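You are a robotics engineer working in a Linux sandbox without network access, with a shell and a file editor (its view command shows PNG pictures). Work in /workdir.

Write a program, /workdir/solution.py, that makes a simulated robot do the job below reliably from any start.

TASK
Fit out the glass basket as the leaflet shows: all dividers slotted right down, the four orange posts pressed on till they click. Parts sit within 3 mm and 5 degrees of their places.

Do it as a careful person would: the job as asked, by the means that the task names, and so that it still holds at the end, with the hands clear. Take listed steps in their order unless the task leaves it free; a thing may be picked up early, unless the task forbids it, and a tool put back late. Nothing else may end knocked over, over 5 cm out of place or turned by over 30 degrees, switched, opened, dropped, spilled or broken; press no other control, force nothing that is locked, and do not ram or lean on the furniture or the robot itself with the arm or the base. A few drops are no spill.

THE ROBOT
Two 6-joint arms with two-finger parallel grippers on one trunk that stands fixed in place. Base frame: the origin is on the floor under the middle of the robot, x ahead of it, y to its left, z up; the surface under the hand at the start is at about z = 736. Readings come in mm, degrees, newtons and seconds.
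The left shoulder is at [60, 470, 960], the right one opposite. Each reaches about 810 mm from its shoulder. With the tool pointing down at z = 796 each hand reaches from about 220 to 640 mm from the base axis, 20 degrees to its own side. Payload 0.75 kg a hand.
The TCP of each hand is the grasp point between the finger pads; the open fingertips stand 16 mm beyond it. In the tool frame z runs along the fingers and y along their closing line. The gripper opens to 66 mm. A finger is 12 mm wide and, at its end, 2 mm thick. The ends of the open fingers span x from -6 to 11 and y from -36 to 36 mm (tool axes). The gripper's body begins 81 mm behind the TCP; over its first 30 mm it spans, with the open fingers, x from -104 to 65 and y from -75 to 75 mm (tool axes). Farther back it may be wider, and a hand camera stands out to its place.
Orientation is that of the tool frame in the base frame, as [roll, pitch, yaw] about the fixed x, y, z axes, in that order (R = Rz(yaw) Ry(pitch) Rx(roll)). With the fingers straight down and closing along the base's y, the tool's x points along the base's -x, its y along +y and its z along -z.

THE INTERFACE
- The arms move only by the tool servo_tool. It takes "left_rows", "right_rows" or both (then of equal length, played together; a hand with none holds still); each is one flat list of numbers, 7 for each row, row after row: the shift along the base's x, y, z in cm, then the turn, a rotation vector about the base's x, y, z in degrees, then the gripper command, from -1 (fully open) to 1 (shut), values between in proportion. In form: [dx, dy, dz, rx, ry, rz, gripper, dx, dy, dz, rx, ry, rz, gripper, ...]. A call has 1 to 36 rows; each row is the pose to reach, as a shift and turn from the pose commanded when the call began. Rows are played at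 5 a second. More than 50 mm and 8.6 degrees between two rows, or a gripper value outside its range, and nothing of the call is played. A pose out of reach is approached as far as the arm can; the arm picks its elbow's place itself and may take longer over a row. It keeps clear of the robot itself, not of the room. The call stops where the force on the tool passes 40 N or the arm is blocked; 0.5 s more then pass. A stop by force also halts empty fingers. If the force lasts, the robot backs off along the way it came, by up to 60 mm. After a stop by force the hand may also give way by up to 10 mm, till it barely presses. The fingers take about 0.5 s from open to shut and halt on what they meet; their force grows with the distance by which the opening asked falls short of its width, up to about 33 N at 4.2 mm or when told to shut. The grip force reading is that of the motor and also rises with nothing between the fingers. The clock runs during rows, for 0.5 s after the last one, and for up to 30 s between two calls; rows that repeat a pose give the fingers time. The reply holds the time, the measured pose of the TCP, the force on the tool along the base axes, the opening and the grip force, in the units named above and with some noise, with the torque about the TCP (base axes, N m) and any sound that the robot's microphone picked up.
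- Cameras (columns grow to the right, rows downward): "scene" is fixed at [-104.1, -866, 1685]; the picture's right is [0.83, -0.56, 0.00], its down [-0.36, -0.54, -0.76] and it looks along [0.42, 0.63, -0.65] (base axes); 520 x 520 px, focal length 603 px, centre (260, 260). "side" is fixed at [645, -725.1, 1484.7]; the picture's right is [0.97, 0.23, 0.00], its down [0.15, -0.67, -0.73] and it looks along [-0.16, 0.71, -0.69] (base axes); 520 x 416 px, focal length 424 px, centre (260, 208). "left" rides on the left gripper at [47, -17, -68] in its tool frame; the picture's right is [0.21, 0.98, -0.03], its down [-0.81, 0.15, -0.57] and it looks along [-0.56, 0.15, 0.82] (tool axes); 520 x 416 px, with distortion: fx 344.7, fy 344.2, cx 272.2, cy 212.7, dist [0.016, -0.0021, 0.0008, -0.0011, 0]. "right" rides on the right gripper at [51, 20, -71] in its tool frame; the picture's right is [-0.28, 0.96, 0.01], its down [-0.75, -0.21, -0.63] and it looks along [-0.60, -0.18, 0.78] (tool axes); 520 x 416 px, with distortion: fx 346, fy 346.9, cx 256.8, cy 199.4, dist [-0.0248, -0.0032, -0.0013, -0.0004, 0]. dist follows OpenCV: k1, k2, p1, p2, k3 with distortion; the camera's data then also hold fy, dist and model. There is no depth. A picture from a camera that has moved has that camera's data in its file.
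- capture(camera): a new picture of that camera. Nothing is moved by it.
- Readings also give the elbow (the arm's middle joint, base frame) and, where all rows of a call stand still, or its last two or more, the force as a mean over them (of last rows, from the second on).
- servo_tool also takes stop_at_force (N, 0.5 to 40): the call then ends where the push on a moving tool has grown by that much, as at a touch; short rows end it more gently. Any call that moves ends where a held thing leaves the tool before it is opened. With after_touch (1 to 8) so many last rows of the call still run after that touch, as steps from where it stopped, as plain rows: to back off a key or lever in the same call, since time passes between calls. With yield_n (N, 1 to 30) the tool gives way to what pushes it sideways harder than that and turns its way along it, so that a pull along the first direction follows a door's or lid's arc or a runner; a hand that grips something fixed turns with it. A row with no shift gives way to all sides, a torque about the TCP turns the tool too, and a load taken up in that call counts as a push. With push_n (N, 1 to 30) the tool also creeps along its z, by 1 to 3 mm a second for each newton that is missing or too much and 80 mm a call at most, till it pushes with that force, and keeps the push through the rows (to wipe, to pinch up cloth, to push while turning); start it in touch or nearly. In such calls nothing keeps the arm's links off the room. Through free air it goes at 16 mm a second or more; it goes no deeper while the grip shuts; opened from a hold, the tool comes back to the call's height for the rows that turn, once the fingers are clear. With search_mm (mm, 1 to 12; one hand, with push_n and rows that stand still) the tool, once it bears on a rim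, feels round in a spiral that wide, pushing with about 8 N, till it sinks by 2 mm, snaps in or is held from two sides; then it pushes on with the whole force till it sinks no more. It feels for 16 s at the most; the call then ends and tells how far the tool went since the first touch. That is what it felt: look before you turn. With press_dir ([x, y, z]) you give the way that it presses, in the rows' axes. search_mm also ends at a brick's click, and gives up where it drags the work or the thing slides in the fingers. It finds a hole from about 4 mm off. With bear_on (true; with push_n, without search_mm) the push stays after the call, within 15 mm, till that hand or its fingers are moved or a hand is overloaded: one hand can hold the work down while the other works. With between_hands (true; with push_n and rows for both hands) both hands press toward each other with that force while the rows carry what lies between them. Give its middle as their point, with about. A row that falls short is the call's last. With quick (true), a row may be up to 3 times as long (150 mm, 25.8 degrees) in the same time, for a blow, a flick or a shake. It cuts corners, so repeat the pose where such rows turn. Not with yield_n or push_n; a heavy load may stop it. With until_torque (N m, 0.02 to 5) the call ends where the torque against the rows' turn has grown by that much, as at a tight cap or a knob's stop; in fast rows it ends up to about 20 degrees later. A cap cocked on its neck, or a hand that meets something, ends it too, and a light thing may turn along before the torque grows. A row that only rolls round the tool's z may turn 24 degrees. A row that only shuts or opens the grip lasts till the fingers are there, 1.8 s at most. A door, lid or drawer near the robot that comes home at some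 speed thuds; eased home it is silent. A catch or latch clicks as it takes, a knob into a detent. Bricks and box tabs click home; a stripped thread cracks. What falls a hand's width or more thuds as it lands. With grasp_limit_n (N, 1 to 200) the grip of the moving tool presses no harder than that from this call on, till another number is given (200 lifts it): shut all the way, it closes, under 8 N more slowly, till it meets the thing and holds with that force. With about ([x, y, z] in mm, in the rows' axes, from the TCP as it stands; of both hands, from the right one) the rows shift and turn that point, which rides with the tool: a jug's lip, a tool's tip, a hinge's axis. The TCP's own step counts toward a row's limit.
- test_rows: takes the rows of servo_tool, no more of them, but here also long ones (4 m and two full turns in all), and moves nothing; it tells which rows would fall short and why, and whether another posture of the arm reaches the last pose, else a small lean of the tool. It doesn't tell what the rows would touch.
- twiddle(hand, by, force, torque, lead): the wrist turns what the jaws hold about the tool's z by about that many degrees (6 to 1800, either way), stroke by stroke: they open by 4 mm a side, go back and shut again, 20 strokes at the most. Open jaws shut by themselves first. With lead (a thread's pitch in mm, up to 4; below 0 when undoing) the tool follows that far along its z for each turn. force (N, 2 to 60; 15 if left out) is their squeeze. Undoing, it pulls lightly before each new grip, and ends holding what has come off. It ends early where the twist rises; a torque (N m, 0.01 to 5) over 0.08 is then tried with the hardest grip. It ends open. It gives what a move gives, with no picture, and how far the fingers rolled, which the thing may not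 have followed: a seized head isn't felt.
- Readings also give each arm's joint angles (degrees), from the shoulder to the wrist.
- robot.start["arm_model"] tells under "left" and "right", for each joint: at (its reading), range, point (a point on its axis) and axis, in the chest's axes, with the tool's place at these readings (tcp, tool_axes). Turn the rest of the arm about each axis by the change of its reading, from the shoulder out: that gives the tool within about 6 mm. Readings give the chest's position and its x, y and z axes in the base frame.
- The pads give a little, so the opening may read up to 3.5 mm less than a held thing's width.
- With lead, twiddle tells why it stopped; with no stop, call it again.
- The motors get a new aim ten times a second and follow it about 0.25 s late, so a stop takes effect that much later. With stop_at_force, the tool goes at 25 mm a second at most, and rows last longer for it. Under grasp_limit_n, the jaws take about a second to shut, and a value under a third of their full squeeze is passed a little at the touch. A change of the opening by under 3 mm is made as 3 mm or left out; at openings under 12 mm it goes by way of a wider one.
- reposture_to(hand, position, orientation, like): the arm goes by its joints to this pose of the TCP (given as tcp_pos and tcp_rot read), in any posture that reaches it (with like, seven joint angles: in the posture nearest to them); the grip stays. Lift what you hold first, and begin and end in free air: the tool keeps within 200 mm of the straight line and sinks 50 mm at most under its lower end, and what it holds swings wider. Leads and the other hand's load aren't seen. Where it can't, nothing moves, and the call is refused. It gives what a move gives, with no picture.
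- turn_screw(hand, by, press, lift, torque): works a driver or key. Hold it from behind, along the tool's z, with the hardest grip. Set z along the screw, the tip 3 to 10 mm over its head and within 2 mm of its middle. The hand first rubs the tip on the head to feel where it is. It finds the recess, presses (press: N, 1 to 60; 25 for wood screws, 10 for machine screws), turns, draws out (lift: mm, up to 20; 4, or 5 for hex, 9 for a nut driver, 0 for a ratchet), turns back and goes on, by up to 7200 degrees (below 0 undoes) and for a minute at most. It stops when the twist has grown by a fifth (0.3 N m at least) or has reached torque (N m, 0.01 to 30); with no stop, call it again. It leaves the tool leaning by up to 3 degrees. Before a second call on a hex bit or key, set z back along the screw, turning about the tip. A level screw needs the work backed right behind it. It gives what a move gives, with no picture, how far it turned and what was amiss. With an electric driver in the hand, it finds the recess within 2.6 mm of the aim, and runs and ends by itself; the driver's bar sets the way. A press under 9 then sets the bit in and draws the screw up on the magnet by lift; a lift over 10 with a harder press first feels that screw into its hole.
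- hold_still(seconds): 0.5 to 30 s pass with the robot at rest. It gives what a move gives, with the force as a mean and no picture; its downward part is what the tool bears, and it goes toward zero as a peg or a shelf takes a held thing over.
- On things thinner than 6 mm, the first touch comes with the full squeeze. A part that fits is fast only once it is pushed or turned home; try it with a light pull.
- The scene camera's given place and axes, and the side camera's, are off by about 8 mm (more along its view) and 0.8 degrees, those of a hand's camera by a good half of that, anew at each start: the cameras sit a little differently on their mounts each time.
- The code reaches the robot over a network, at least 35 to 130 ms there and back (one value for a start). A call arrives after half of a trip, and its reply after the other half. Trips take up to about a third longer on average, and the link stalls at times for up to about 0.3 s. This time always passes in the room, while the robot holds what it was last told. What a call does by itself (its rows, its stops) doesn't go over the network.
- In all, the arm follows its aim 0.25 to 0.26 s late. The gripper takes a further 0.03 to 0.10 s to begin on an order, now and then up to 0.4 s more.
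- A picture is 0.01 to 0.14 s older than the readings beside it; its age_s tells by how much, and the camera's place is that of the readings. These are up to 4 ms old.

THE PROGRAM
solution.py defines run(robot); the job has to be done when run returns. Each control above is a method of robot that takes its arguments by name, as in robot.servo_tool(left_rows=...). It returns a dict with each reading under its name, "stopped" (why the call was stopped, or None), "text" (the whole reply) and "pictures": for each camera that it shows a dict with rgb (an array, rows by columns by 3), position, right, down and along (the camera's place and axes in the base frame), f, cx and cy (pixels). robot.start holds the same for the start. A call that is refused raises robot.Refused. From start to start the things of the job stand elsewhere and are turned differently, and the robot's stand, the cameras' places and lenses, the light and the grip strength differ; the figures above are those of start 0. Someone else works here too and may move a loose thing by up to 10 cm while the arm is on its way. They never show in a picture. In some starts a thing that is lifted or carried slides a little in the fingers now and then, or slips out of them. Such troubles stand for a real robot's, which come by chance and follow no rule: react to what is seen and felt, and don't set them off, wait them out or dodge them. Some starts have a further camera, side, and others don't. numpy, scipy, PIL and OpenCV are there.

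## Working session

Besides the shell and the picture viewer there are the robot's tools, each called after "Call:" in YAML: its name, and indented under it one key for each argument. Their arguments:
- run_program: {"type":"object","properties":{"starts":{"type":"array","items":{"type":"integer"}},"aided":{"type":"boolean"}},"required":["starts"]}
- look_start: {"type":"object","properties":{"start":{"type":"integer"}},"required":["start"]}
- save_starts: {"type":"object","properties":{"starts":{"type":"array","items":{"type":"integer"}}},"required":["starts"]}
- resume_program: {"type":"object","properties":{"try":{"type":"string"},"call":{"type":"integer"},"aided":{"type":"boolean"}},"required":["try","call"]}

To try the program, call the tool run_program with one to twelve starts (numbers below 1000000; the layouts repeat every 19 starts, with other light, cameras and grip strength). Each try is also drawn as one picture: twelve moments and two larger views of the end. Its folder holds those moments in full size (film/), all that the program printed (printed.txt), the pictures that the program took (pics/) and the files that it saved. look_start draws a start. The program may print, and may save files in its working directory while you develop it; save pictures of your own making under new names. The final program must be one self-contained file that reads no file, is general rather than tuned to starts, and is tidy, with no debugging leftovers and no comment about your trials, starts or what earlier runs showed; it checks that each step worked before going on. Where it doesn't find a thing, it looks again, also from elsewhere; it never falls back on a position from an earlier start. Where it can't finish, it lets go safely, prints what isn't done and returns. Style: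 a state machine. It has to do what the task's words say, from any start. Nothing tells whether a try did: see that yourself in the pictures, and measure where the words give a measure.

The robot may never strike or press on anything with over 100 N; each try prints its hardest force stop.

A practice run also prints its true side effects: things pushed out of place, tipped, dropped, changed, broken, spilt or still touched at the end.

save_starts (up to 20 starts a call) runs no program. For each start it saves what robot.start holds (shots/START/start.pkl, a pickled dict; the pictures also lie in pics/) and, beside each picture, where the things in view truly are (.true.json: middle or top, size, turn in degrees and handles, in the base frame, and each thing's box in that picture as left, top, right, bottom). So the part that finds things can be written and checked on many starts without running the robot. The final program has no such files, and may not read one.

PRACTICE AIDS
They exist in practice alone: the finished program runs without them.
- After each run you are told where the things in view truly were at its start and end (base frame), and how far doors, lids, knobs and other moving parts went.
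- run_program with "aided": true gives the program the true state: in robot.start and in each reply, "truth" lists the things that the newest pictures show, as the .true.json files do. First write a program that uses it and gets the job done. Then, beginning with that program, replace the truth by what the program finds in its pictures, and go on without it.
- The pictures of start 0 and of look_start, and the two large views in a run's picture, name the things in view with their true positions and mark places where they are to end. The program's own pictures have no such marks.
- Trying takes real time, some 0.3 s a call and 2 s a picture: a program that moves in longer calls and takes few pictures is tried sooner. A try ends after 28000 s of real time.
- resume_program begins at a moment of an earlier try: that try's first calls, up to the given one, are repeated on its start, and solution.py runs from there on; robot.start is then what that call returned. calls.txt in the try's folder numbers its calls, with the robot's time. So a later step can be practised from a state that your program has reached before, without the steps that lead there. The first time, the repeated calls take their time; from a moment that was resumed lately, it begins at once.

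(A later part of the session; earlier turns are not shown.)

View /workdir/v/scene.png

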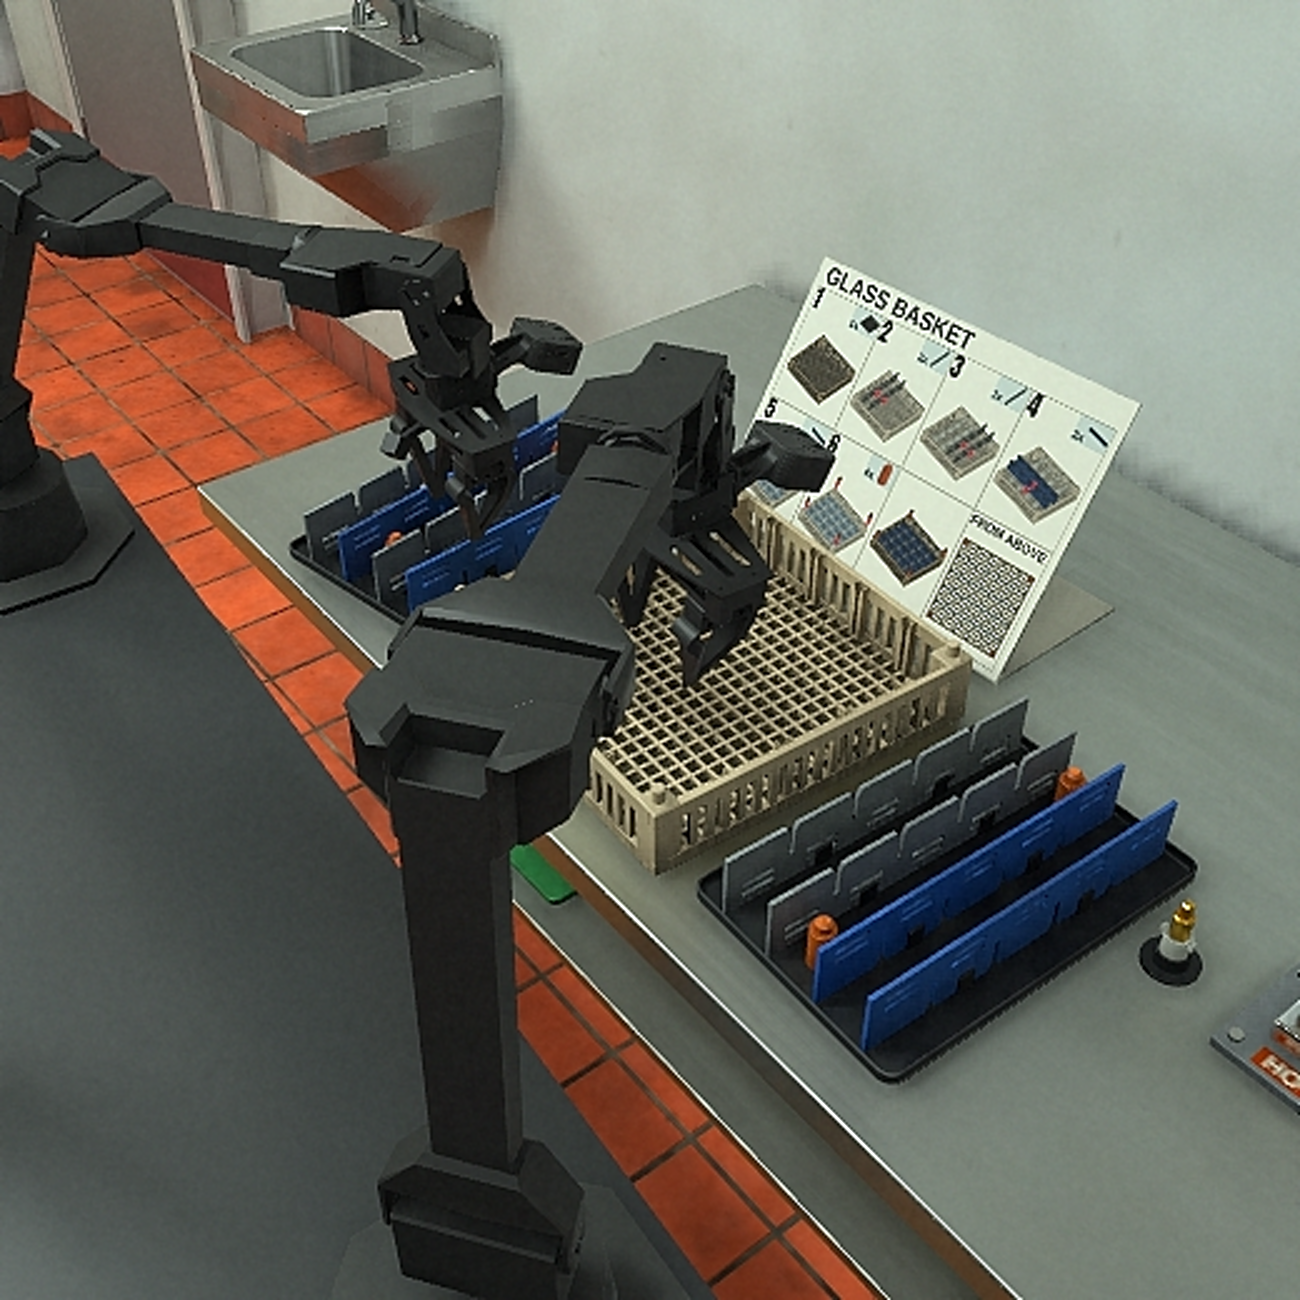

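View /workdir/v/side.png

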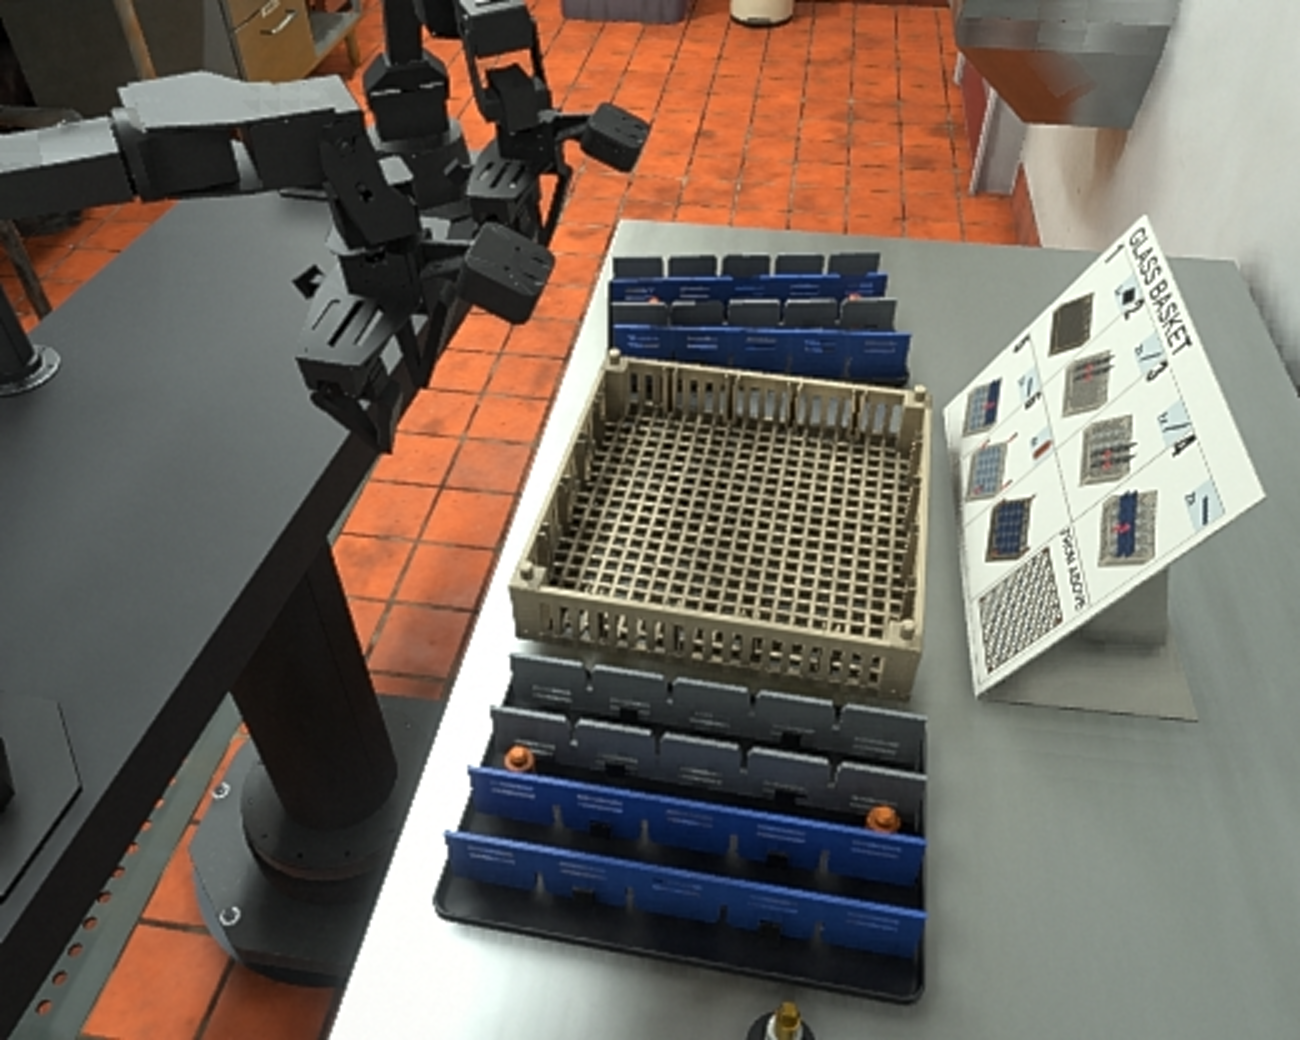

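```bash
cd /workdir; cat > sum.py <<'E'
import json,pickle,numpy as np
for s in range(19):
    t=json.load(open(f'shots/{s}/pics/000_scene.true.json'))['things']
    d=pickle.load(open(f'shots/{s}/start.pkl','rb'))
    b=[x for x in t if 'basket' in x['name']][0]
    print('==',s,'side' in d['pictures'],'B',b['centre'][:2],b['size'][0],b['yaw'],b['foot_top_z'][0], 'L',np.int32(d['left_tcp_pos']),np.int32(d['right_tcp_pos']))
    print('   ',' '.join(f"{x['name'][0]}({x['centre'][0]:.0f},{x['centre'][1]:.0f},{(x['yaw']+90)%180-90:.0f})" for x in sorted(t,key=lambda x:x['centre'][1]) if 'divider' in x['name']))
    print('   ',' '.join(f"{x['name'][:7]}({x['centre'][0]:.0f},{x['centre'][1]:.0f})" for x in sorted(t,key=lambda x:x['centre'][1]) if 'divider' not in x['name'] and 'basket' not in x['name']))
E
python3 sum.py
python3 -c "
import cv2,numpy as np
ims=[cv2.imread(f'shots/{s}/pics/000_scene.png') for s in range(1,19)]
for k in range(2):
    a=ims[k*9:k*9+9]
    cv2.imwrite(f'v/sc{k}.png',np.vstack([np.hstack(a[i*3:i*3+3]) for i in range(3)]))
"
```

```text
== 0 True B [555.0, 25.0] 354.0 -89.0 736.0 L [344  82 993] [ 356 -218 1041]
    b(578,-379,2) b(576,-325,2) g(574,-270,2) g(572,-216,2) b(537,293,9) g(519,351,14) b(506,404,15) g(493,457,14)
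    orange (437,-303) black d(575,-297) orange (717,-294) orange (398,347) black d(513,377)
== 1 True B [532.0, -30.0] 325.0 -105.0 749.0 L [ 270  105 1082] [ 262 -123 1091]
    b(406,-403,-5) b(410,-353,-5) b(414,-303,-5) g(416,-267,-4) g(529,213,-16) b(542,261,-15) g(556,310,-16) g(570,358,-16)
    orange (542,-339) black d(412,-328) orange (313,-318) orange (661,254) orange (438,317)
== 2 True B [469.0, -5.0] 360.0 -78.0 731.0 L [ 268  112 1083] [ 313 -165 1040]
    b(603,-394,16) b(590,-362,17) b(575,-275,16) b(559,-220,14) g(422,258,4) g(419,313,4) g(415,368,4) g(411,424,4)
    orange (468,-348) black d(580,-313) orange (703,-299) orange (288,332) black d(417,341) orange (545,350)
== 3 True B [548.0, 9.0] 362.0 -95.0 747.0 L [ 322  146 1018] [ 376 -181 1005]
    b(522,-431,-3) b(527,-364,-4) b(531,-308,-4) b(534,-253,-4) g(559,294,1) g(558,350,1) g(557,406,1) g(556,462,11)
    orange (658,-345) black d(529,-336) orange (413,-330) orange (428,375) black d(558,378) orange (687,380)
== 4 True B [437.0, 17.0] 350.0 -84.0 747.0 L [ 277   83 1060] [ 381 -311 1069]
    b(488,-379,5) g(484,-325,4) b(479,-251,7) g(475,-218,4) g(410,276,-6) b(415,330,-5) b(420,384,-5) g(424,451,-4)
    red cro(622,-595) new whi(590,-474) orange (344,-309) black d(482,-298) orange (602,-282) orange (542,344) orange (305,367)
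== 5 True B [432.0, 110.0] 326.0 -163.0 743.0 L [ 303  183 1081] [343 -83 967]
    b(528,-300,8) b(522,-264,12) b(500,-204,16) b(486,-156,16) g(403,357,19) g(387,404,19) g(370,452,19) g(361,484,21)
    new whi(628,-374) orange (395,-260) black d(507,-228) orange (590,-204) orange (268,389) black d(378,428) orange (488,466)
== 6 True B [461.0, 61.0] 362.0 7.0 730.0 L [444 247 980] [ 351  -44 1016]
    b(489,-356,8) b(481,-300,8) b(473,-245,8) b(465,-190,8) g(409,372,3) g(406,428,3) g(400,489,8) g(399,539,12)
    orange (349,-292) black d(477,-273) orange (605,-254) leaflet(793,101) orange (275,448) black d(404,456) orange (542,470)
== 7 True B [455.0, 26.0] 350.0 -85.0 744.0 L [ 377  180 1013] [ 386 -157  968]
    b(483,-391,9) b(475,-337,9) b(467,-284,9) b(459,-231,9) g(470,261,5) g(465,315,5) g(461,369,5) g(456,423,5)
    new whi(577,-495) orange (348,-329) black d(471,-311) orange (589,-292) orange (338,332) black d(463,342) orange (587,352)
== 8 True B [496.0, 93.0] 325.0 -94.0 735.0 L [ 334  251 1064] [ 342  -92 1009]
    b(467,-313,-4) b(470,-263,-4) b(474,-213,-4) b(474,-150,-2) g(439,350,3) g(435,388,6) g(429,438,6) g(429,470,7)
    orange (588,-246) black d(472,-238) orange (356,-230) orange (317,401) black d(432,413) orange (547,426)
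== 9 True B [419.0, 140.0] 333.0 -82.0 734.0 L [ 437  307 1034] [349 -55 956]
    b(502,-272,-2) b(504,-221,-2) b(505,-170,-2) b(507,-118,-2) g(383,385,1) g(382,436,1) g(381,487,1) g(379,539,1)
    orange (624,-199) black d(505,-195) orange (376,-190) orange (262,459) black d(381,462) orange (500,464)
== 10 True B [536.0, 30.0] 362.0 -98.0 744.0 L [ 268  110 1072] [ 320 -149 1019]
    b(515,-414,0) b(515,-358,0) b(515,-303,0) b(520,-233,-4) g(563,284,-13) g(575,339,-13) g(588,393,-13) g(600,447,-13)
    orange (386,-331) orange (644,-330) black d(515,-330) orange (707,337) orange (456,395)
== 11 True B [500.0, 9.0] 348.0 -79.0 732.0 L [ 318  155 1031] [ 366 -200 1044]
    b(506,-455,1) b(498,-402,9) b(481,-333,9) b(480,-296,9) g(427,266,9) g(419,319,9) g(406,386,4) g(403,425,9)
    orange (384,-391) black d(493,-375) orange (632,-335) orange (303,336) black d(415,346) orange (538,364)
== 12 True B [463.0, 25.0] 352.0 -76.0 735.0 L [ 361  211 1019] [ 329 -130 1057]
    b(585,-396,14) b(563,-333,15) b(548,-281,15) b(536,-245,17) g(449,288,15) g(440,326,11) g(429,379,11) g(423,418,11)
    orange (444,-340) black d(556,-307) orange (666,-276) orange (311,328) black d(434,352) orange (558,377)
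== 13 True B [482.0, -137.0] 362.0 -97.0 748.0 L [ 348   65 1018] [ 338 -246 1068]
    b(447,-573,0) g(455,-523,-4) g(459,-467,-4) b(464,-412,-5) g(521,124,-4) b(525,161,-8) b(533,216,-8) g(541,271,-8)
    orange (586,-506) black d(457,-495) orange (328,-485) orange (668,169) black d(529,188) orange (394,206)
== 14 True B [485.0, 3.0] 334.0 -91.0 732.0 L [377 180 992] [ 332 -119 1031]
    b(467,-421,-2) b(469,-353,-6) g(475,-302,-7) g(480,-265,-6) b(457,294,-5) g(462,346,-5) g(466,397,-5) b(471,448,-5)
    orange (591,-341) black d(472,-328) orange (354,-314) orange (565,362) black d(464,371) orange (345,382)
== 15 True B [477.0, 148.0] 347.0 -80.0 738.0 L [ 391  354 1088] [351 -37 962]
    b(564,-316,10) b(548,-248,14) b(535,-196,14) b(512,-128,16) g(401,359,11) g(390,425,10) g(381,477,10) g(371,530,2)
    orange (421,-253) black d(541,-222) orange (662,-191) orange (264,428) black d(385,451) orange (493,470)
== 16 True B [523.0, -12.0] 345.0 -82.0 747.0 L [ 334  115 1007] [ 412 -229 1006]
    g(551,-439,17) b(535,-388,17) g(520,-337,17) b(501,-273,19) b(406,246,8) g(397,286,9) g(388,338,9) b(380,391,9)
    new whi(657,-501) orange (385,-406) black d(527,-362) orange (645,-326) orange (282,293) black d(393,312) orange (514,332)
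== 17 True B [452.0, -24.0] 329.0 -85.0 745.0 L [ 273   99 1078] [ 324 -141 1002]
    b(514,-449,9) b(506,-399,9) b(492,-336,9) b(486,-285,13) g(480,293,19) g(472,344,9) g(465,408,9) g(459,433,9)
    orange (386,-391) black d(502,-374) orange (618,-356) orange (346,358) orange (584,387)
== 18 True B [451.0, -9.0] 362.0 -171.0 733.0 L [ 334  117 1036] [ 266 -114 1085]
    b(557,-428,11) b(547,-373,11) b(536,-318,11) b(526,-264,11) g(477,229,7) g(468,297,5) g(464,371,8) g(458,408,14)
    orange (415,-370) orange (680,-321) orange (327,315) black d(466,325) orange (576,334)
```

View /workdir/v/sc0.png

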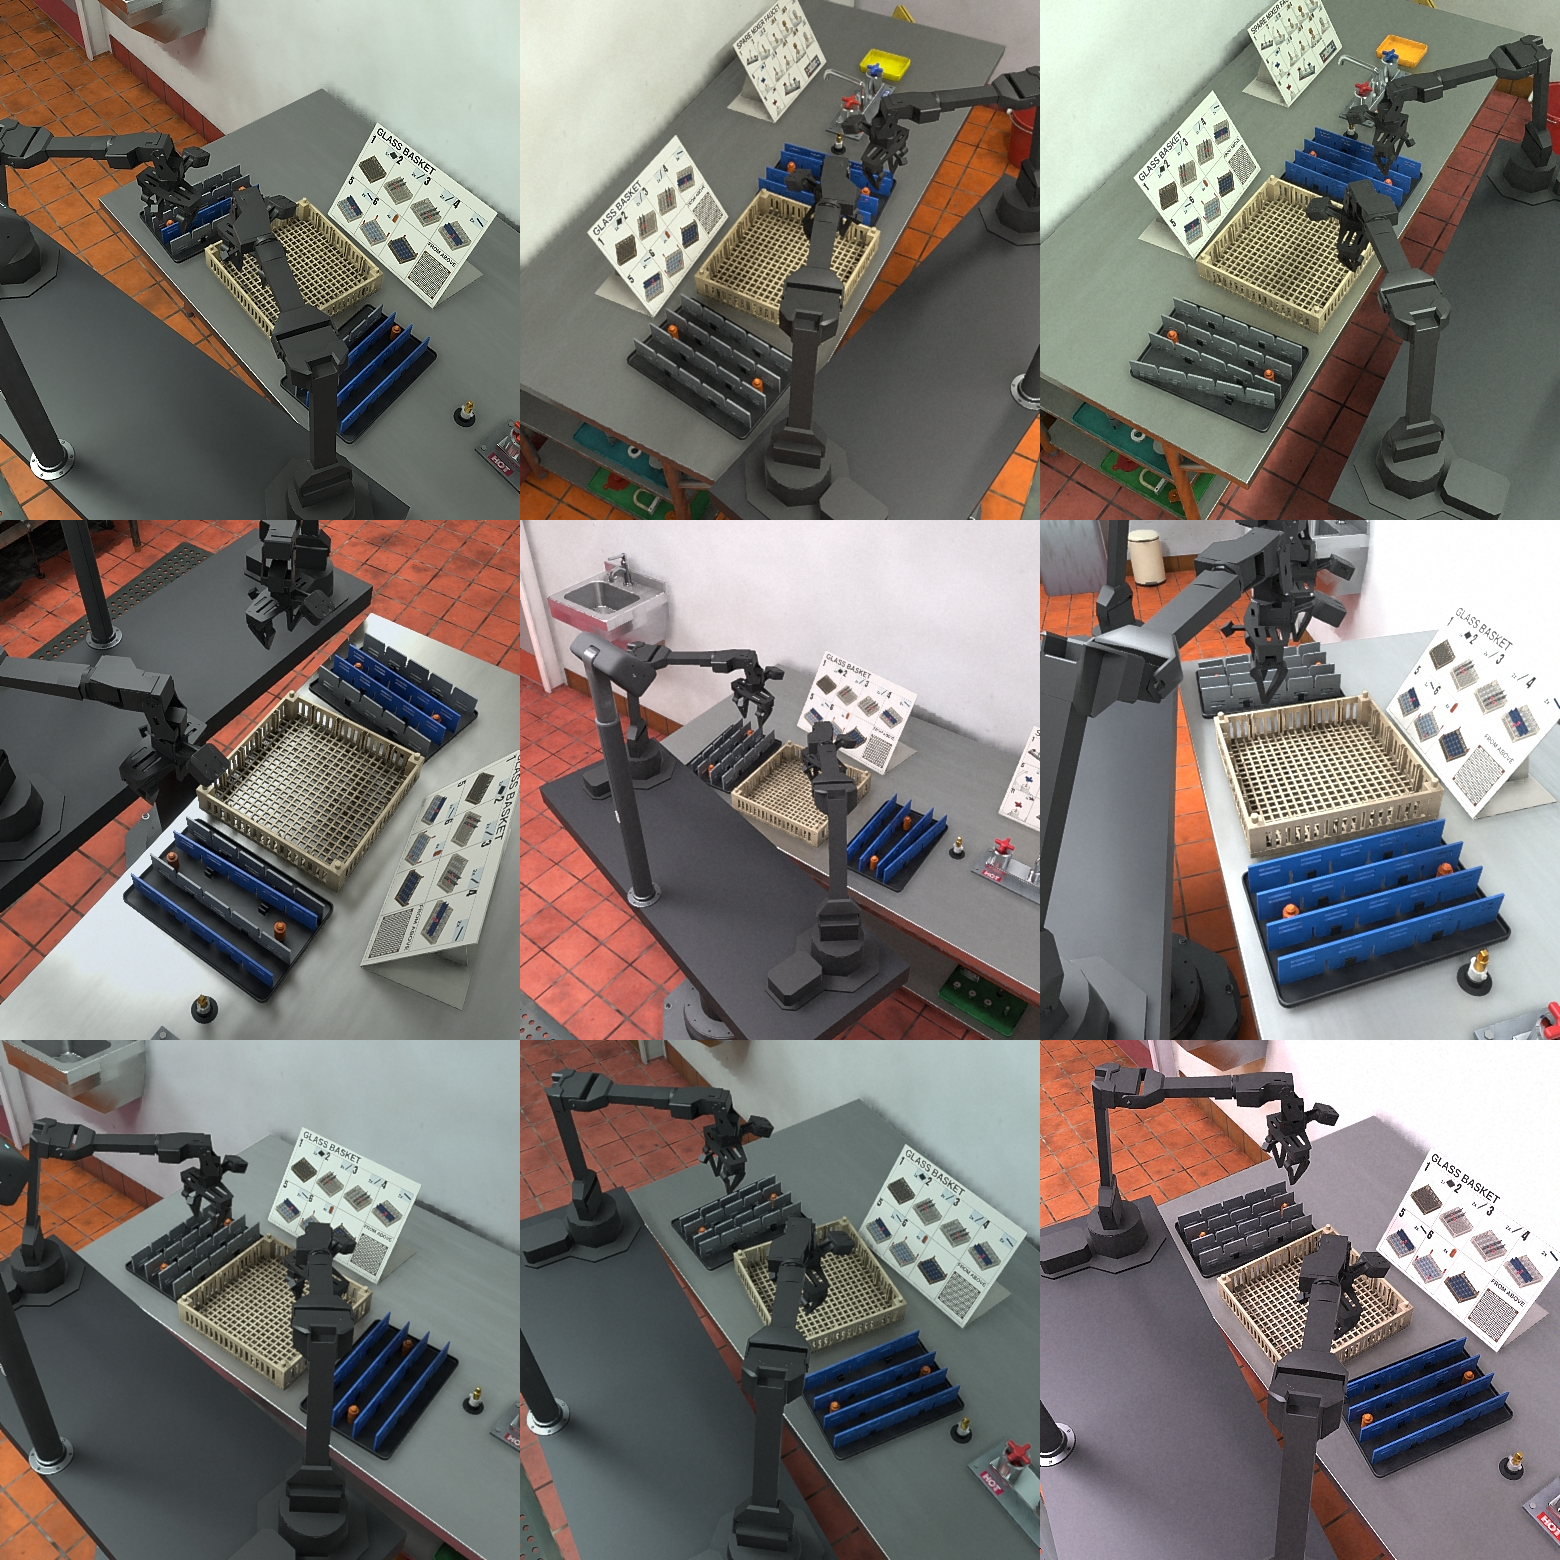

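Call:
look_start:
  start: 5

```text
time_s: 0.0
left_tcp_pos: [303.3, 183.7, 1081.3]
left_tcp_rot: [179.4, -0.4, 180.0]
left_force: [-1.3, -0.9, -0.6]
left_wrist_torque: [-0.03, 0.0, 0.02]
left_opening: 66.0
left_grip_force: 0.0
left_joint angles: [49.7, 3.8, 0.0, 81.4, 0.0, 95.6, 49.6]
left_elbow: [111.0, 410.1, 1254.9]
right_tcp_pos: [343.3, -83.6, 967.6]
right_tcp_rot: [-179.2, -0.4, 180.0]
right_force: [0.0, 0.8, -0.5]
right_wrist_torque: [0.02, 0.03, 0.0]
right_opening: 66.0
right_grip_force: 0.0
right_joint angles: [53.8, 25.8, 0.0, 71.2, -0.1, 83.9, 53.8]
right_elbow: [169.0, -321.1, 1204.0]
chest position: [-0.2, 0.1, 960.1]
chest axes: [[1.0, 0.0, 0.0], [0.0, 1.0, 0.0], [0.0, 0.0, 1.0]]
pictures: runs/002_start5/pics/000_scene.png, runs/002_start5/pics/000_right.png, runs/002_start5/pics/000_left.png, runs/002_start5/pics/000_side.png
```

```bash
cd /workdir; python3 -c "
import cv2,numpy as np
a=[cv2.imread(f'runs/002_start5/pics/000_{c}.png') for c in ['left','right','side','scene']]
a[3]=a[3][50:466]
cv2.imwrite('v/a.png',cv2.resize(np.vstack([np.hstack(a[:2]),np.hstack(a[2:])]),None,fx=1.4,fy=1.4,interpolation=cv2.INTER_CUBIC))
"
```

```text
(no output)
```

View /workdir/v/a.png

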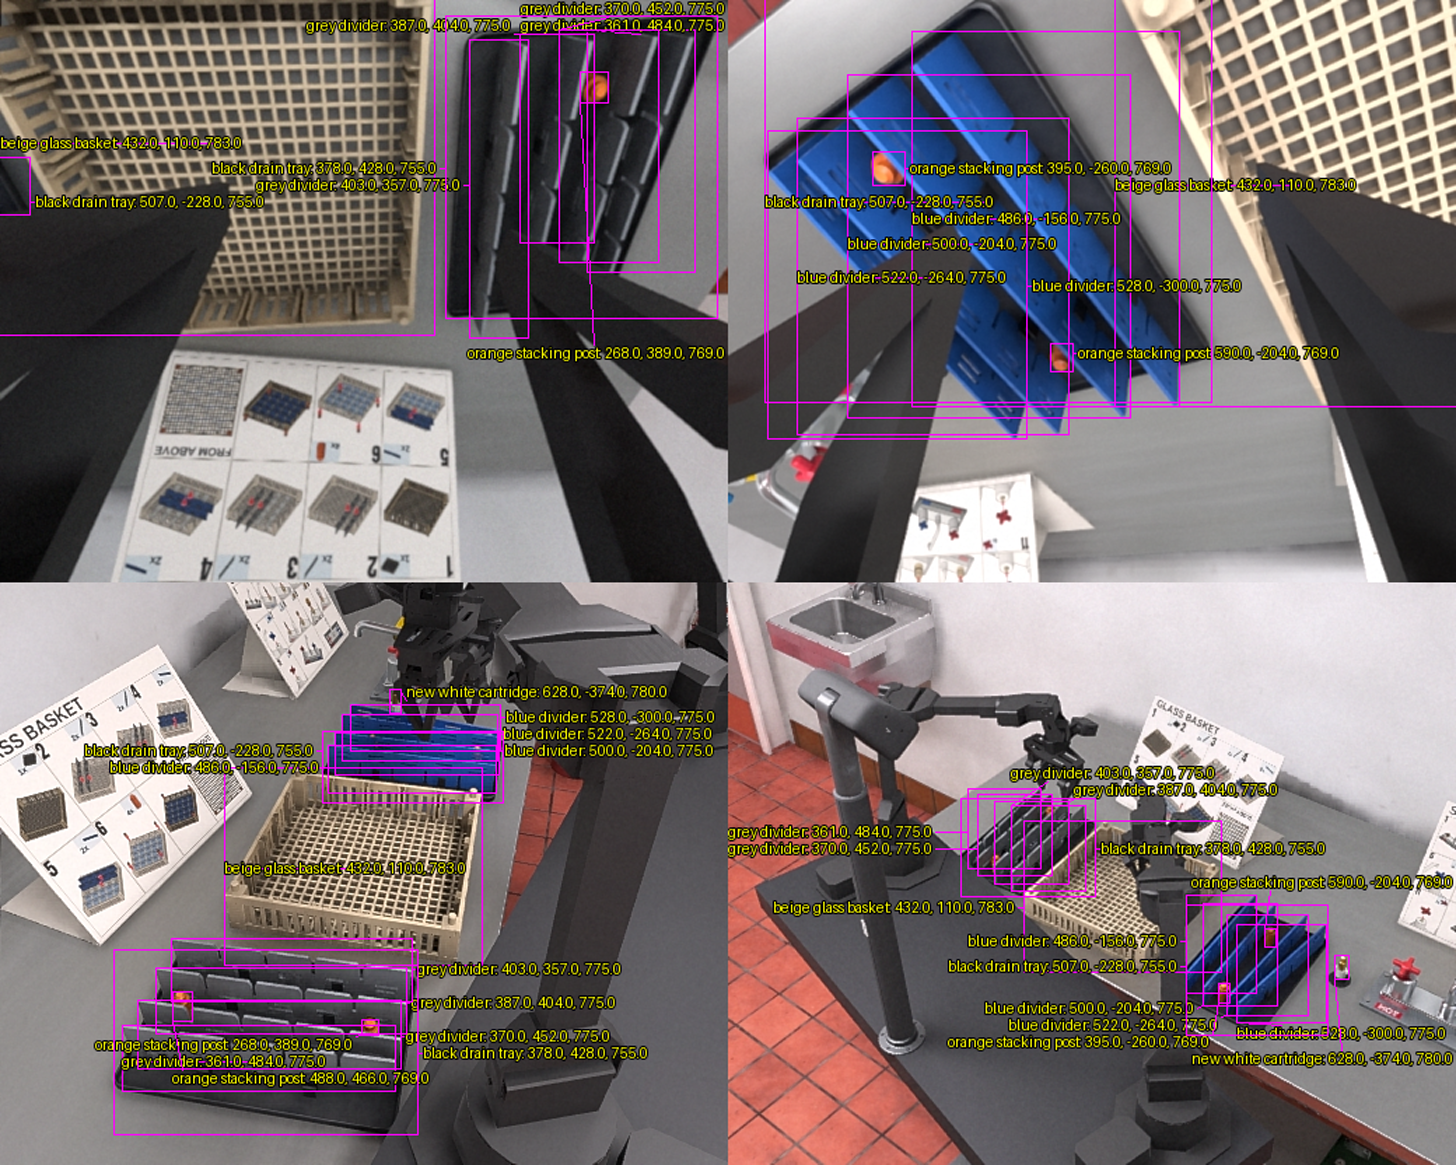

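```bash
cd /workdir; cat > mounts.py <<'E'
import pickle,numpy as np
from scipy.spatial.transform import Rotation as Ro
np.set_printoptions(precision=2,suppress=True,linewidth=200)
for s in range(19):
    d=pickle.load(open(f'shots/{s}/start.pkl','rb'))
    for h in('left','right'):
        R=Ro.from_euler('xyz',d[h+'_tcp_rot'],degrees=True).as_matrix();p=np.array(d[h+'_tcp_pos']);c=d['pictures'][h]
        print(s,h[0],(R.T@(c['position']-p)).round(),R.T@c['right'],R.T@c['along'],round(c['f']),round(c['cx']),round(c['cy']),c['rgb'].shape[:2],c.get('model'),c.get('dist')[:2])
E
python3 mounts.py
```

```text
0 l [ 47. -18. -69.] [ 0.21  0.98 -0.03] [-0.56  0.14  0.82] 345 272 213 (416, 520) radial [ 0.02 -0.  ]
0 r [ 50.  20. -70.] [-0.27  0.96  0.01] [-0.6  -0.18  0.78] 346 257 199 (416, 520) radial [-0.02 -0.  ]
1 l [ 47. -16. -66.] [ 0.29  0.96 -0.03] [-0.54  0.19  0.82] 313 246 208 (416, 520) radial [ 0.02 -0.  ]
1 r [ 49.  20. -65.] [-0.19  0.98 -0.  ] [-0.56 -0.11  0.82] 289 266 205 (416, 520) radial [ 0.04 -0.02]
2 l [ 51. -16. -71.] [0.27 0.96 0.05] [-0.61  0.13  0.78] 318 273 206 (416, 520) radial [0.01 0.01]
2 r [ 57.  14. -70.] [-0.24  0.97 -0.04] [-0.63 -0.13  0.77] 276 261 203 (416, 520) radial [0.02 0.  ]
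3 l [ 52. -11. -67.] [0.25 0.97 0.04] [-0.65  0.14  0.75] 299 264 216 (416, 520) radial [-0.02  0.01]
3 r [ 51.  19. -67.] [-0.22  0.98 -0.01] [-0.58 -0.12  0.81] 269 254 205 (416, 520) radial [0.04 0.  ]
4 l [ 48. -19. -70.] [0.28 0.96 0.04] [-0.64  0.15  0.76] 339 264 199 (416, 520) radial [ 0.04 -0.  ]
4 r [ 50.  14. -66.] [-0.24  0.97 -0.07] [-0.57 -0.09  0.82] 267 268 212 (416, 520) radial [0.01 0.01]
5 l [ 45. -14. -68.] [ 0.21  0.98 -0.05] [-0.57  0.16  0.81] 283 271 206 (416, 520) radial [ 0.02 -0.01]
5 r [ 55.  19. -70.] [-0.26  0.96  0.07] [-0.63 -0.22  0.75] 343 269 201 (416, 520) radial [-0.01 -0.01]
6 l [ 54. -22. -71.] [0.28 0.96 0.09] [-0.64  0.12  0.76] 298 250 202 (416, 520) radial [-0.02  0.02]
6 r [ 46.   7. -65.] [-0.23  0.97  0.06] [-0.62 -0.19  0.76] 341 259 204 (416, 520) radial [ 0.02 -0.01]
7 l [ 55. -16. -69.] [0.28 0.95 0.1 ] [-0.53  0.07  0.84] 316 258 201 (416, 520) radial [ 0.04 -0.02]
7 r [ 48.   7. -69.] [-0.31  0.95 -0.08] [-0.56 -0.12  0.82] 274 263 206 (416, 520) radial [0.01 0.01]
8 l [ 44. -19. -67.] [0.19 0.98 0.01] [-0.56  0.11  0.82] 288 254 205 (416, 520) radial [ 0.05 -0.03]
8 r [ 50.  11. -66.] [-0.23  0.97  0.05] [-0.62 -0.18  0.76] 305 265 213 (416, 520) radial [ 0.04 -0.02]
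9 l [ 56. -11. -72.] [0.33 0.94 0.04] [-0.6   0.18  0.78] 332 262 205 (416, 520) radial [ 0.01 -0.01]
9 r [ 43.   8. -61.] [-0.3   0.95 -0.05] [-0.55 -0.13  0.82] 337 266 202 (416, 520) radial [-0.  0.]
10 l [ 54. -20. -71.] [ 0.17  0.98 -0.01] [-0.62  0.12  0.78] 316 262 216 (416, 520) radial [-0.03  0.01]
10 r [ 45.   8. -65.] [-0.32  0.95 -0.01] [-0.51 -0.17  0.84] 286 259 198 (416, 520) radial [-0.  0.]
11 l [ 45. -14. -67.] [0.3  0.95 0.09] [-0.58  0.11  0.81] 298 253 216 (416, 520) radial [-0.02 -0.01]
11 r [ 47.  12. -67.] [-0.18  0.98 -0.  ] [-0.62 -0.11  0.78] 262 260 209 (416, 520) radial [ 0.03 -0.  ]
12 l [ 52. -18. -67.] [0.28 0.96 0.08] [-0.65  0.13  0.75] 318 254 220 (416, 520) radial [-0.01  0.02]
12 r [ 43.  16. -65.] [-0.21  0.97  0.1 ] [-0.62 -0.22  0.76] 338 258 205 (416, 520) radial [-0.03 -0.  ]
13 l [ 45. -15. -67.] [ 0.25  0.97 -0.07] [-0.53  0.19  0.83] 333 266 196 (416, 520) radial [-0.02 -0.01]
13 r [ 55.  15. -70.] [-0.23  0.97  0.01] [-0.58 -0.14  0.8 ] 321 274 216 (416, 520) radial [-0.02  0.01]
14 l [ 50. -18. -70.] [ 0.17  0.99 -0.04] [-0.57  0.13  0.81] 301 249 205 (416, 520) radial [-0.    0.01]
14 r [ 52.  10. -68.] [-0.28  0.96 -0.03] [-0.55 -0.14  0.83] 297 262 216 (416, 520) radial [-0.02  0.02]
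15 l [ 55. -14. -70.] [ 0.19  0.98 -0.02] [-0.56  0.12  0.82] 296 262 199 (416, 520) radial [-0.01 -0.01]
15 r [ 56.  12. -69.] [-0.23  0.97  0.11] [-0.53 -0.21  0.82] 306 264 209 (416, 520) radial [ 0.02 -0.  ]
16 l [ 50. -15. -69.] [0.29 0.96 0.07] [-0.6   0.12  0.79] 306 268 200 (416, 520) radial [ 0.05 -0.02]
16 r [ 48.  19. -64.] [-0.28  0.96 -0.  ] [-0.57 -0.17  0.8 ] 321 276 204 (416, 520) radial [ 0.02 -0.01]
17 l [ 56. -12. -70.] [ 0.18  0.98 -0.02] [-0.54  0.12  0.83] 316 248 209 (416, 520) radial [0.04 0.01]
17 r [ 50.  12. -67.] [-0.36  0.93 -0.03] [-0.6  -0.21  0.77] 347 247 202 (416, 520) radial [ 0.01 -0.02]
18 l [ 51. -11. -70.] [0.28 0.96 0.08] [-0.53  0.08  0.85] 282 266 207 (416, 520) radial [0.02 0.  ]
18 r [ 49.   7. -70.] [-0.31  0.95 -0.04] [-0.59 -0.16  0.79] 347 254 220 (416, 520) radial [ 0.03 -0.01]
```

```bash
cd /workdir; mkdir -p dev; cat > dev/base0.py <<'E'
import pickle, time
import numpy as np
from scipy.spatial.transform import Rotation as Ro
np.set_printoptions(precision=2,suppress=True,linewidth=200)
DOWN=np.diag([-1.,1.,-1.])
def rz(a): return Ro.from_euler('z',a,degrees=True).as_matrix()
def ry(a): return Ro.from_euler('y',a,degrees=True).as_matrix()
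def rx(a): return Ro.from_euler('x',a,degrees=True).as_matrix()
class X:
    def __init__(s,robot):
        s.r=robot; s.last=robot.start; s.log=[('start',None,robot.start)]
        s.cmd={h:s.pose(h) for h in('left','right')}; s.g={'left':-1,'right':-1}
    def pose(s,h):
        return np.array(s.last[h+'_tcp_pos'],float),Ro.from_euler('xyz',s.last[h+'_tcp_rot'],degrees=True).as_matrix()
    def go(s,h,p=None,R=None,g=None,step=30,hold=1,tag='',**kw):
        p0,R0=s.cmd[h]
        p=p0 if p is None else np.array(p,float); R=R0 if R is None else R
        if g is not None: s.g[h]=g
        d=p-p0; rv=Ro.from_matrix(R@R0.T).as_rotvec(degrees=True)
        n=int(max(1,np.ceil(np.linalg.norm(d)/step),np.ceil(np.linalg.norm(rv)/7)))
        rows=[]
        for i in list(range(1,n+1))+[n]*hold: rows+=[*(d*i/n/10),*(rv*i/n),s.g[h]]
        t=time.time()
        s.last=s.r.servo_tool(**{h+'_rows':[float(x) for x in rows]},**kw)
        s.cmd[h]=(p,R)
        pm,Rm=s.pose(h)
        print(tag,h,'cmd',p,'err',pm-p,Ro.from_matrix(Rm@R.T).as_rotvec(degrees=True),'F',s.last[h+'_force'],'open',s.last[h+'_opening'],s.last['stopped'],list(s.last['pictures']),'%.1fs'%(time.time()-t),s.last['time_s'])
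        s.log.append(('go',(h,p,R,tag),dict(s.last,pictures={})))
        return s.last
    def cap(s,c,tag=''):
        t=time.time()
        o=s.r.capture(camera=c); s.log.append(('cap',(c,tag),o)); print('cap',c,tag,'%.1fs'%(time.time()-t)); return o
    def save(s):
        pickle.dump(s.log,open('log.pkl','wb'))
E
cat dev/base0.py - > solution.py <<'E'
def run(robot):
    x=X(robot)
    try:
        print(robot.start.get('truth'))
        x.go('right',[330,-330,1030],DOWN)
        o=x.go('left',[480,25,1000],ry(20)@DOWN); print(o['text']); print(o.keys()); print(x.cap('left')['text'])
        x.go('left',[520,25,1020],ry(30)@DOWN); x.cap('left')
        x.go('left',[650,25,1000],ry(-15)@DOWN); x.cap('left')
        x.go('left',[700,100,980],ry(-15)@DOWN); x.cap('left')
        x.go('left',[680,-30,980],ry(-20)@DOWN); x.cap('left')
        x.go('left',[650,60,860],DOWN); x.cap('left')
        x.go('left',[680,150,870],DOWN); x.cap('left')
        x.go('left',[555,160,870],rz(90)@DOWN); x.cap('left')
        x.go('left',[555,190,870],rz(90)@ry(20)@DOWN); x.cap('left')
        x.go('left',[520,260,870],rz(90)@DOWN); x.cap('left')
        x.go('left',[420,330,860],rz(15)@DOWN); x.cap('left')
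        x.go('left',[380,345,850],rz(15)@DOWN); x.cap('left')
        x.go('left',[500,380,1020],ry(30)@DOWN); x.cap('left')
        x.go('left',g=1,hold=4); x.cap('left')
    finally:
        x.save()
E
```

```text
(no output)
```

Call:
run_program:
  starts: [0]
  aided: true

```text
start 0: the program ran to its end; ended at 29 s after 29 calls; force stops 0; side effects: none; picture: runs/003_start0/film.png
truly, at the start (base frame, mm): beige glass basket middle [555.0, 25.0, 779.0], turned -89.0 degrees; grey divider middle [493.0, 457.0, 771.0], turned -166.0 degrees; blue divider middle [578.0, -379.0, 771.0], turned 2.0 degrees; grey divider middle [574.0, -270.0, 771.0], turned -178.0 degrees; blue divider middle [537.0, 293.0, 771.0], turned -171.0 degrees; grey divider middle [572.0, -216.0, 771.0], turned -178.0 degrees; blue divider middle [576.0, -325.0, 771.0], turned -178.0 degrees; grey divider middle [519.0, 351.0, 771.0], turned -166.0 degrees; blue divider middle [506.0, 404.0, 771.0], turned 15.0 degrees; orange stacking post middle [398.0, 347.0, 765.0], turned 58.0 degrees; orange stacking post middle [437.0, -303.0, 765.0], turned 38.0 degrees; orange stacking post middle [717.0, -294.0, 765.0], turned -35.0 degrees; black drain tray middle [575.0, -297.0, 748.0], turned -88.0 degrees; black drain tray middle [513.0, 377.0, 748.0], turned -76.0 degrees
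truly, at the end (base frame, mm): beige glass basket middle [555.0, 25.0, 779.0], turned -89.0 degrees; grey divider middle [493.0, 457.0, 771.0], turned -166.0 degrees; blue divider middle [578.0, -379.0, 771.0], turned 2.0 degrees; grey divider middle [574.0, -270.0, 771.0], turned -178.0 degrees; blue divider middle [537.0, 293.0, 771.0], turned -171.0 degrees; grey divider middle [572.0, -216.0, 771.0], turned -178.0 degrees; blue divider middle [576.0, -325.0, 771.0], turned -178.0 degrees; grey divider middle [519.0, 351.0, 771.0], turned -166.0 degrees; blue divider middle [506.0, 404.0, 771.0], turned 15.0 degrees; orange stacking post middle [398.0, 347.0, 765.0], turned 58.0 degrees; orange stacking post middle [437.0, -303.0, 765.0], turned 38.0 degrees; orange stacking post middle [717.0, -294.0, 765.0], turned -35.0 degrees; black drain tray middle [513.0, 377.0, 748.0], turned -76.0 degrees; black drain tray middle [575.0, -297.0, 748.0], turned -88.0 degrees; new white cartridge middle [666.0, -456.0, 773.0], turned -86.0 degrees
, -465.1, 1266.1]
left joints allow a turn about the tool's z of: [220.0, -120.0]
chest position: [0.2, 0.1, 959.9]
chest axes: [[1.0, 0.0, 0.0], [0.0, 1.0, 0.0], [0.0, 0.0, 1.0]]
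dict_keys(['stopped', 'text', 'time_s', 'left_tcp_pos', 'left_tcp_rot', 'left_force', 'left_wrist_torque', 'left_opening', 'left_grip_force', 'left_joint angles', 'left_elbow', 'left hand out of reach, approached as far as the arm can', 'right_tcp_pos', 'right_tcp_rot', 'right_force', 'right_wrist_torque', 'right_opening', 'right_grip_force', 'right_joint angles', 'right_elbow', "left joints allow a turn about the tool's z of", 'chest position', 'chest axes', 'truth', 'pictures'])
cap left  0.4s
taken
 left cmd [ 520.   25. 1020.] err [-116.7   32.1  -22.1] [ -0.  -21.3   0. ] F [-6.9, 6.6, -2.7] open 66.1 None [] 0.3s 4.0
cap left  0.3s
 left cmd [ 650.   25. 1000.] err [-116.    33.2  -46. ] [  1.68 -19.32  -0.51] F [10.3, -11.6, 2.4] open 66.1 None [] 0.8s 6.2
cap left  0.4s
 left cmd [700. 100. 980.] err [-116.5   30.9  -42.9] [  1.28 -19.31  -0.42] F [8.2, -8.7, 0.2] open 66.1 None [] 0.7s 7.9
cap left  0.3s
 left cmd [680. -30. 980.] err [-113.    50.8  -23.5] [  0.09 -20.1   -0.39] F [-0.4, 2.1, 1.2] open 66.1 None [] 0.7s 9.7
cap left  0.3s
 left cmd [650.  60. 860.] err [-117.8   55.7  -43.1] [  1.24 -18.71  -0.66] F [9.1, -7.5, -2.0] open 66.1 None [] 0.9s 11.9
cap left  0.4s
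 left cmd [680. 150. 870.] err [-119.7   53.1  -40.3] [  0.83 -18.6   -0.25] F [7.8, -5.5, -1.5] open 66.1 None [] 0.7s 13.5
cap left  0.4s
 left cmd [555. 160. 870.] err [-117.1   54.3  -30.9] [22.71  1.2  -0.61] F [0.3, 0.7, -2.1] open 66.1 None [] 1.3s 17.0
cap left  0.5s
 left cmd [555. 190. 870.] err [-117.3   52.2  -30.2] [22.3   0.97 -0.25] F [6.1, -4.1, -1.2] open 66.1 None [] 0.5s 18.5
cap left  0.3s
 left cmd [520. 260. 870.] err [-115.8   51.6  -25.6] [21.7   0.78 -0.42] F [4.2, -2.5, -1.7] open 66.1 None [] 0.6s 20.0
cap left  0.3s
 left cmd [420. 330. 860.] err [-114.8   50.7  -18. ] [  5.73 -19.48   0.09] F [4.3, -3.9, -1.2] open 66.1 None [] 1.1s 23.1
cap left  0.5s
 left cmd [380. 345. 850.] err [-113.4   52.3  -15.9] [  5.71 -19.8    0.07] F [4.9, -1.8, -1.0] open 66.1 None [] 0.5s 24.3
cap left  0.3s
 left cmd [ 500.  380. 1020.] err [-116.9   47.7  -18.4] [ -0.64 -20.3    0.34] F [-6.0, 0.8, -1.8] open 66.1 None [] 0.9s 26.7
cap left  0.3s
 left cmd [ 500.  380. 1020.] err [-116.1   48.3  -18. ] [ -0.55 -20.3    0.3 ] F [-3.7, 0.2, -1.8] open 0.0 None [] 0.7s 28.8
cap left  0.4s
```

```bash
cd /workdir; ls runs/003_start0 runs/003_start0/pics | head -50; sed -n 3,28p runs/003_start0/printed.txt | cut -c1-250; head -c 400 runs/003_start0/printed.txt; cat > dev/mont.py <<'E'
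import sys,cv2,numpy as np
def mont(ims,cols,out,sc=1.0):
    h=max(i.shape[0] for i in ims);w=max(i.shape[1] for i in ims)
    rows=(len(ims)+cols-1)//cols
    M=np.zeros((rows*h,cols*w,3),np.uint8)
    for k,i in enumerate(ims): M[k//cols*h:k//cols*h+i.shape[0],k%cols*w:k%cols*w+i.shape[1]]=i
    if sc!=1: M=cv2.resize(M,None,fx=sc,fy=sc,interpolation=cv2.INTER_CUBIC if sc>1 else cv2.INTER_AREA)
    cv2.imwrite(out,M)
if __name__=='__main__':
    cols=int(sys.argv[1]);sc=float(sys.argv[2]);ims=[]
    for f in sys.argv[3:]:
        i=cv2.imread(f); cv2.putText(i,f.split('/')[-1][:-4],(3,12),0,0.4,(0,255,0),1); ims.append(i)
    mont(ims,cols,'/workdir/v/a.png',sc)
E
python3 dev/mont.py 3 1 $(ls runs/003_start0/pics/*left.png | tail -n 12)
```

```text
runs/003_start0:
calls.txt
film
film.png
log.pkl
pics
printed.txt
solution.py

runs/003_start0/pics:
000_left.json
000_left.png
000_right.json
000_right.png
000_scene.json
000_scene.png
000_side.json
000_side.png
003_left.json
003_left.png
005_left.json
005_left.png
008_left.json
008_left.png
010_left.json
010_left.png
012_left.json
012_left.png
015_left.json
015_left.png
017_left.json
017_left.png
020_left.json
020_left.png
022_left.json
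022_left.png
024_left.json
024_left.png
027_left.json
027_left.png
029_left.json
029_left.png
031_left.json
031_left.png
034_left.json
034_left.png
 left cmd [ 480.   25. 1000.] err [-76.7  32.1  -2. ] [ -0.  -11.3   0. ] F [-6.3, 6.5, -2.5] open 66.1 None [] 0.6s 3.1
time_s: 3.1
left_tcp_pos: [403.3, 57.1, 998.0]
left_tcp_rot: [-180.0, -8.7, -180.0]
left_force: [-6.3, 6.5, -2.5]
left_wrist_torque: [-0.1, -0.17, 0.01]
left_opening: 66.1
left_grip_force: 0.1
left_joint angles: [47.9, 52.2, 0.0, 18.7, 7.1, 114.9, 50.5]
left_elbow: [243.0, 267.0, 1096.8]
left hand out of reach, approached as far as the arm can: row 3 (row 3: the arm is stretched; short by 25.0 mm and 3.0 degrees)
right_tcp_pos: [331.9, -329.3, 1028.5]
right_tcp_rot: [-179.8, -0.5, -180.0]
right_force: [5.0, 3.8, 2.4]
right_wrist_torque: [-0.06, 0.11, -0.03]
right_opening: 66.1
right_grip_force: 0.0
right_joint angles: [27.3, -9.3, 0.0, 106.4, 0.1, 83.4, 27.3]
right_elbow: [68.8, -465.1, 1266.1]
left joints allow a turn about the tool's z of: [220.0, -120.0]
chest position: [0.2, 0.1, 959.9]
chest axes: [[1.0, 0.0, 0.0], [0.0, 1.0, 0.0], [0.0, 0.0, 1.0]]
dict_keys(['stopped', 'text', 'time_s', 'left_tcp_pos', 'left_tcp_rot', 'left_force', 'left_wrist_torque', 'left_opening', 'left_grip_force', 'left_joint angles', 'left_elbow', 'left hand out of reach, approached as far as the arm can', 'right_tcp_po
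cap left  0.4s
taken
 left cmd [ 520.   25. 1020.] err [-116.7   32.1  -22.1] [ -0.  -21.3   0. ] F [-6.9, 6.6, -2.7] open 66.1 None [] 0.3s 4.0
[{'name': 'beige glass basket', 'centre': [555.0, 25.0, 779.0], 'size': [354.0, 354.0, 86.0], 'yaw': -89.0, 'tilt': 0, 'foot_top_z': [736.0, 822.0]}, {'name': 'grey divider', 'centre': [493.0, 457.0, 771.0], 'size': [338.0, 4.0, 61.0], 'yaw': -166.0, 'tilt': 0, 'foot_top_z': [740.0, 801.0]}, {'name': 'blue divider', 'centre': [578.0, -379.0, 771.0], 'size': [338.0, 4.0, 61.0], 'yaw': 2.0, 'tilt': 
```

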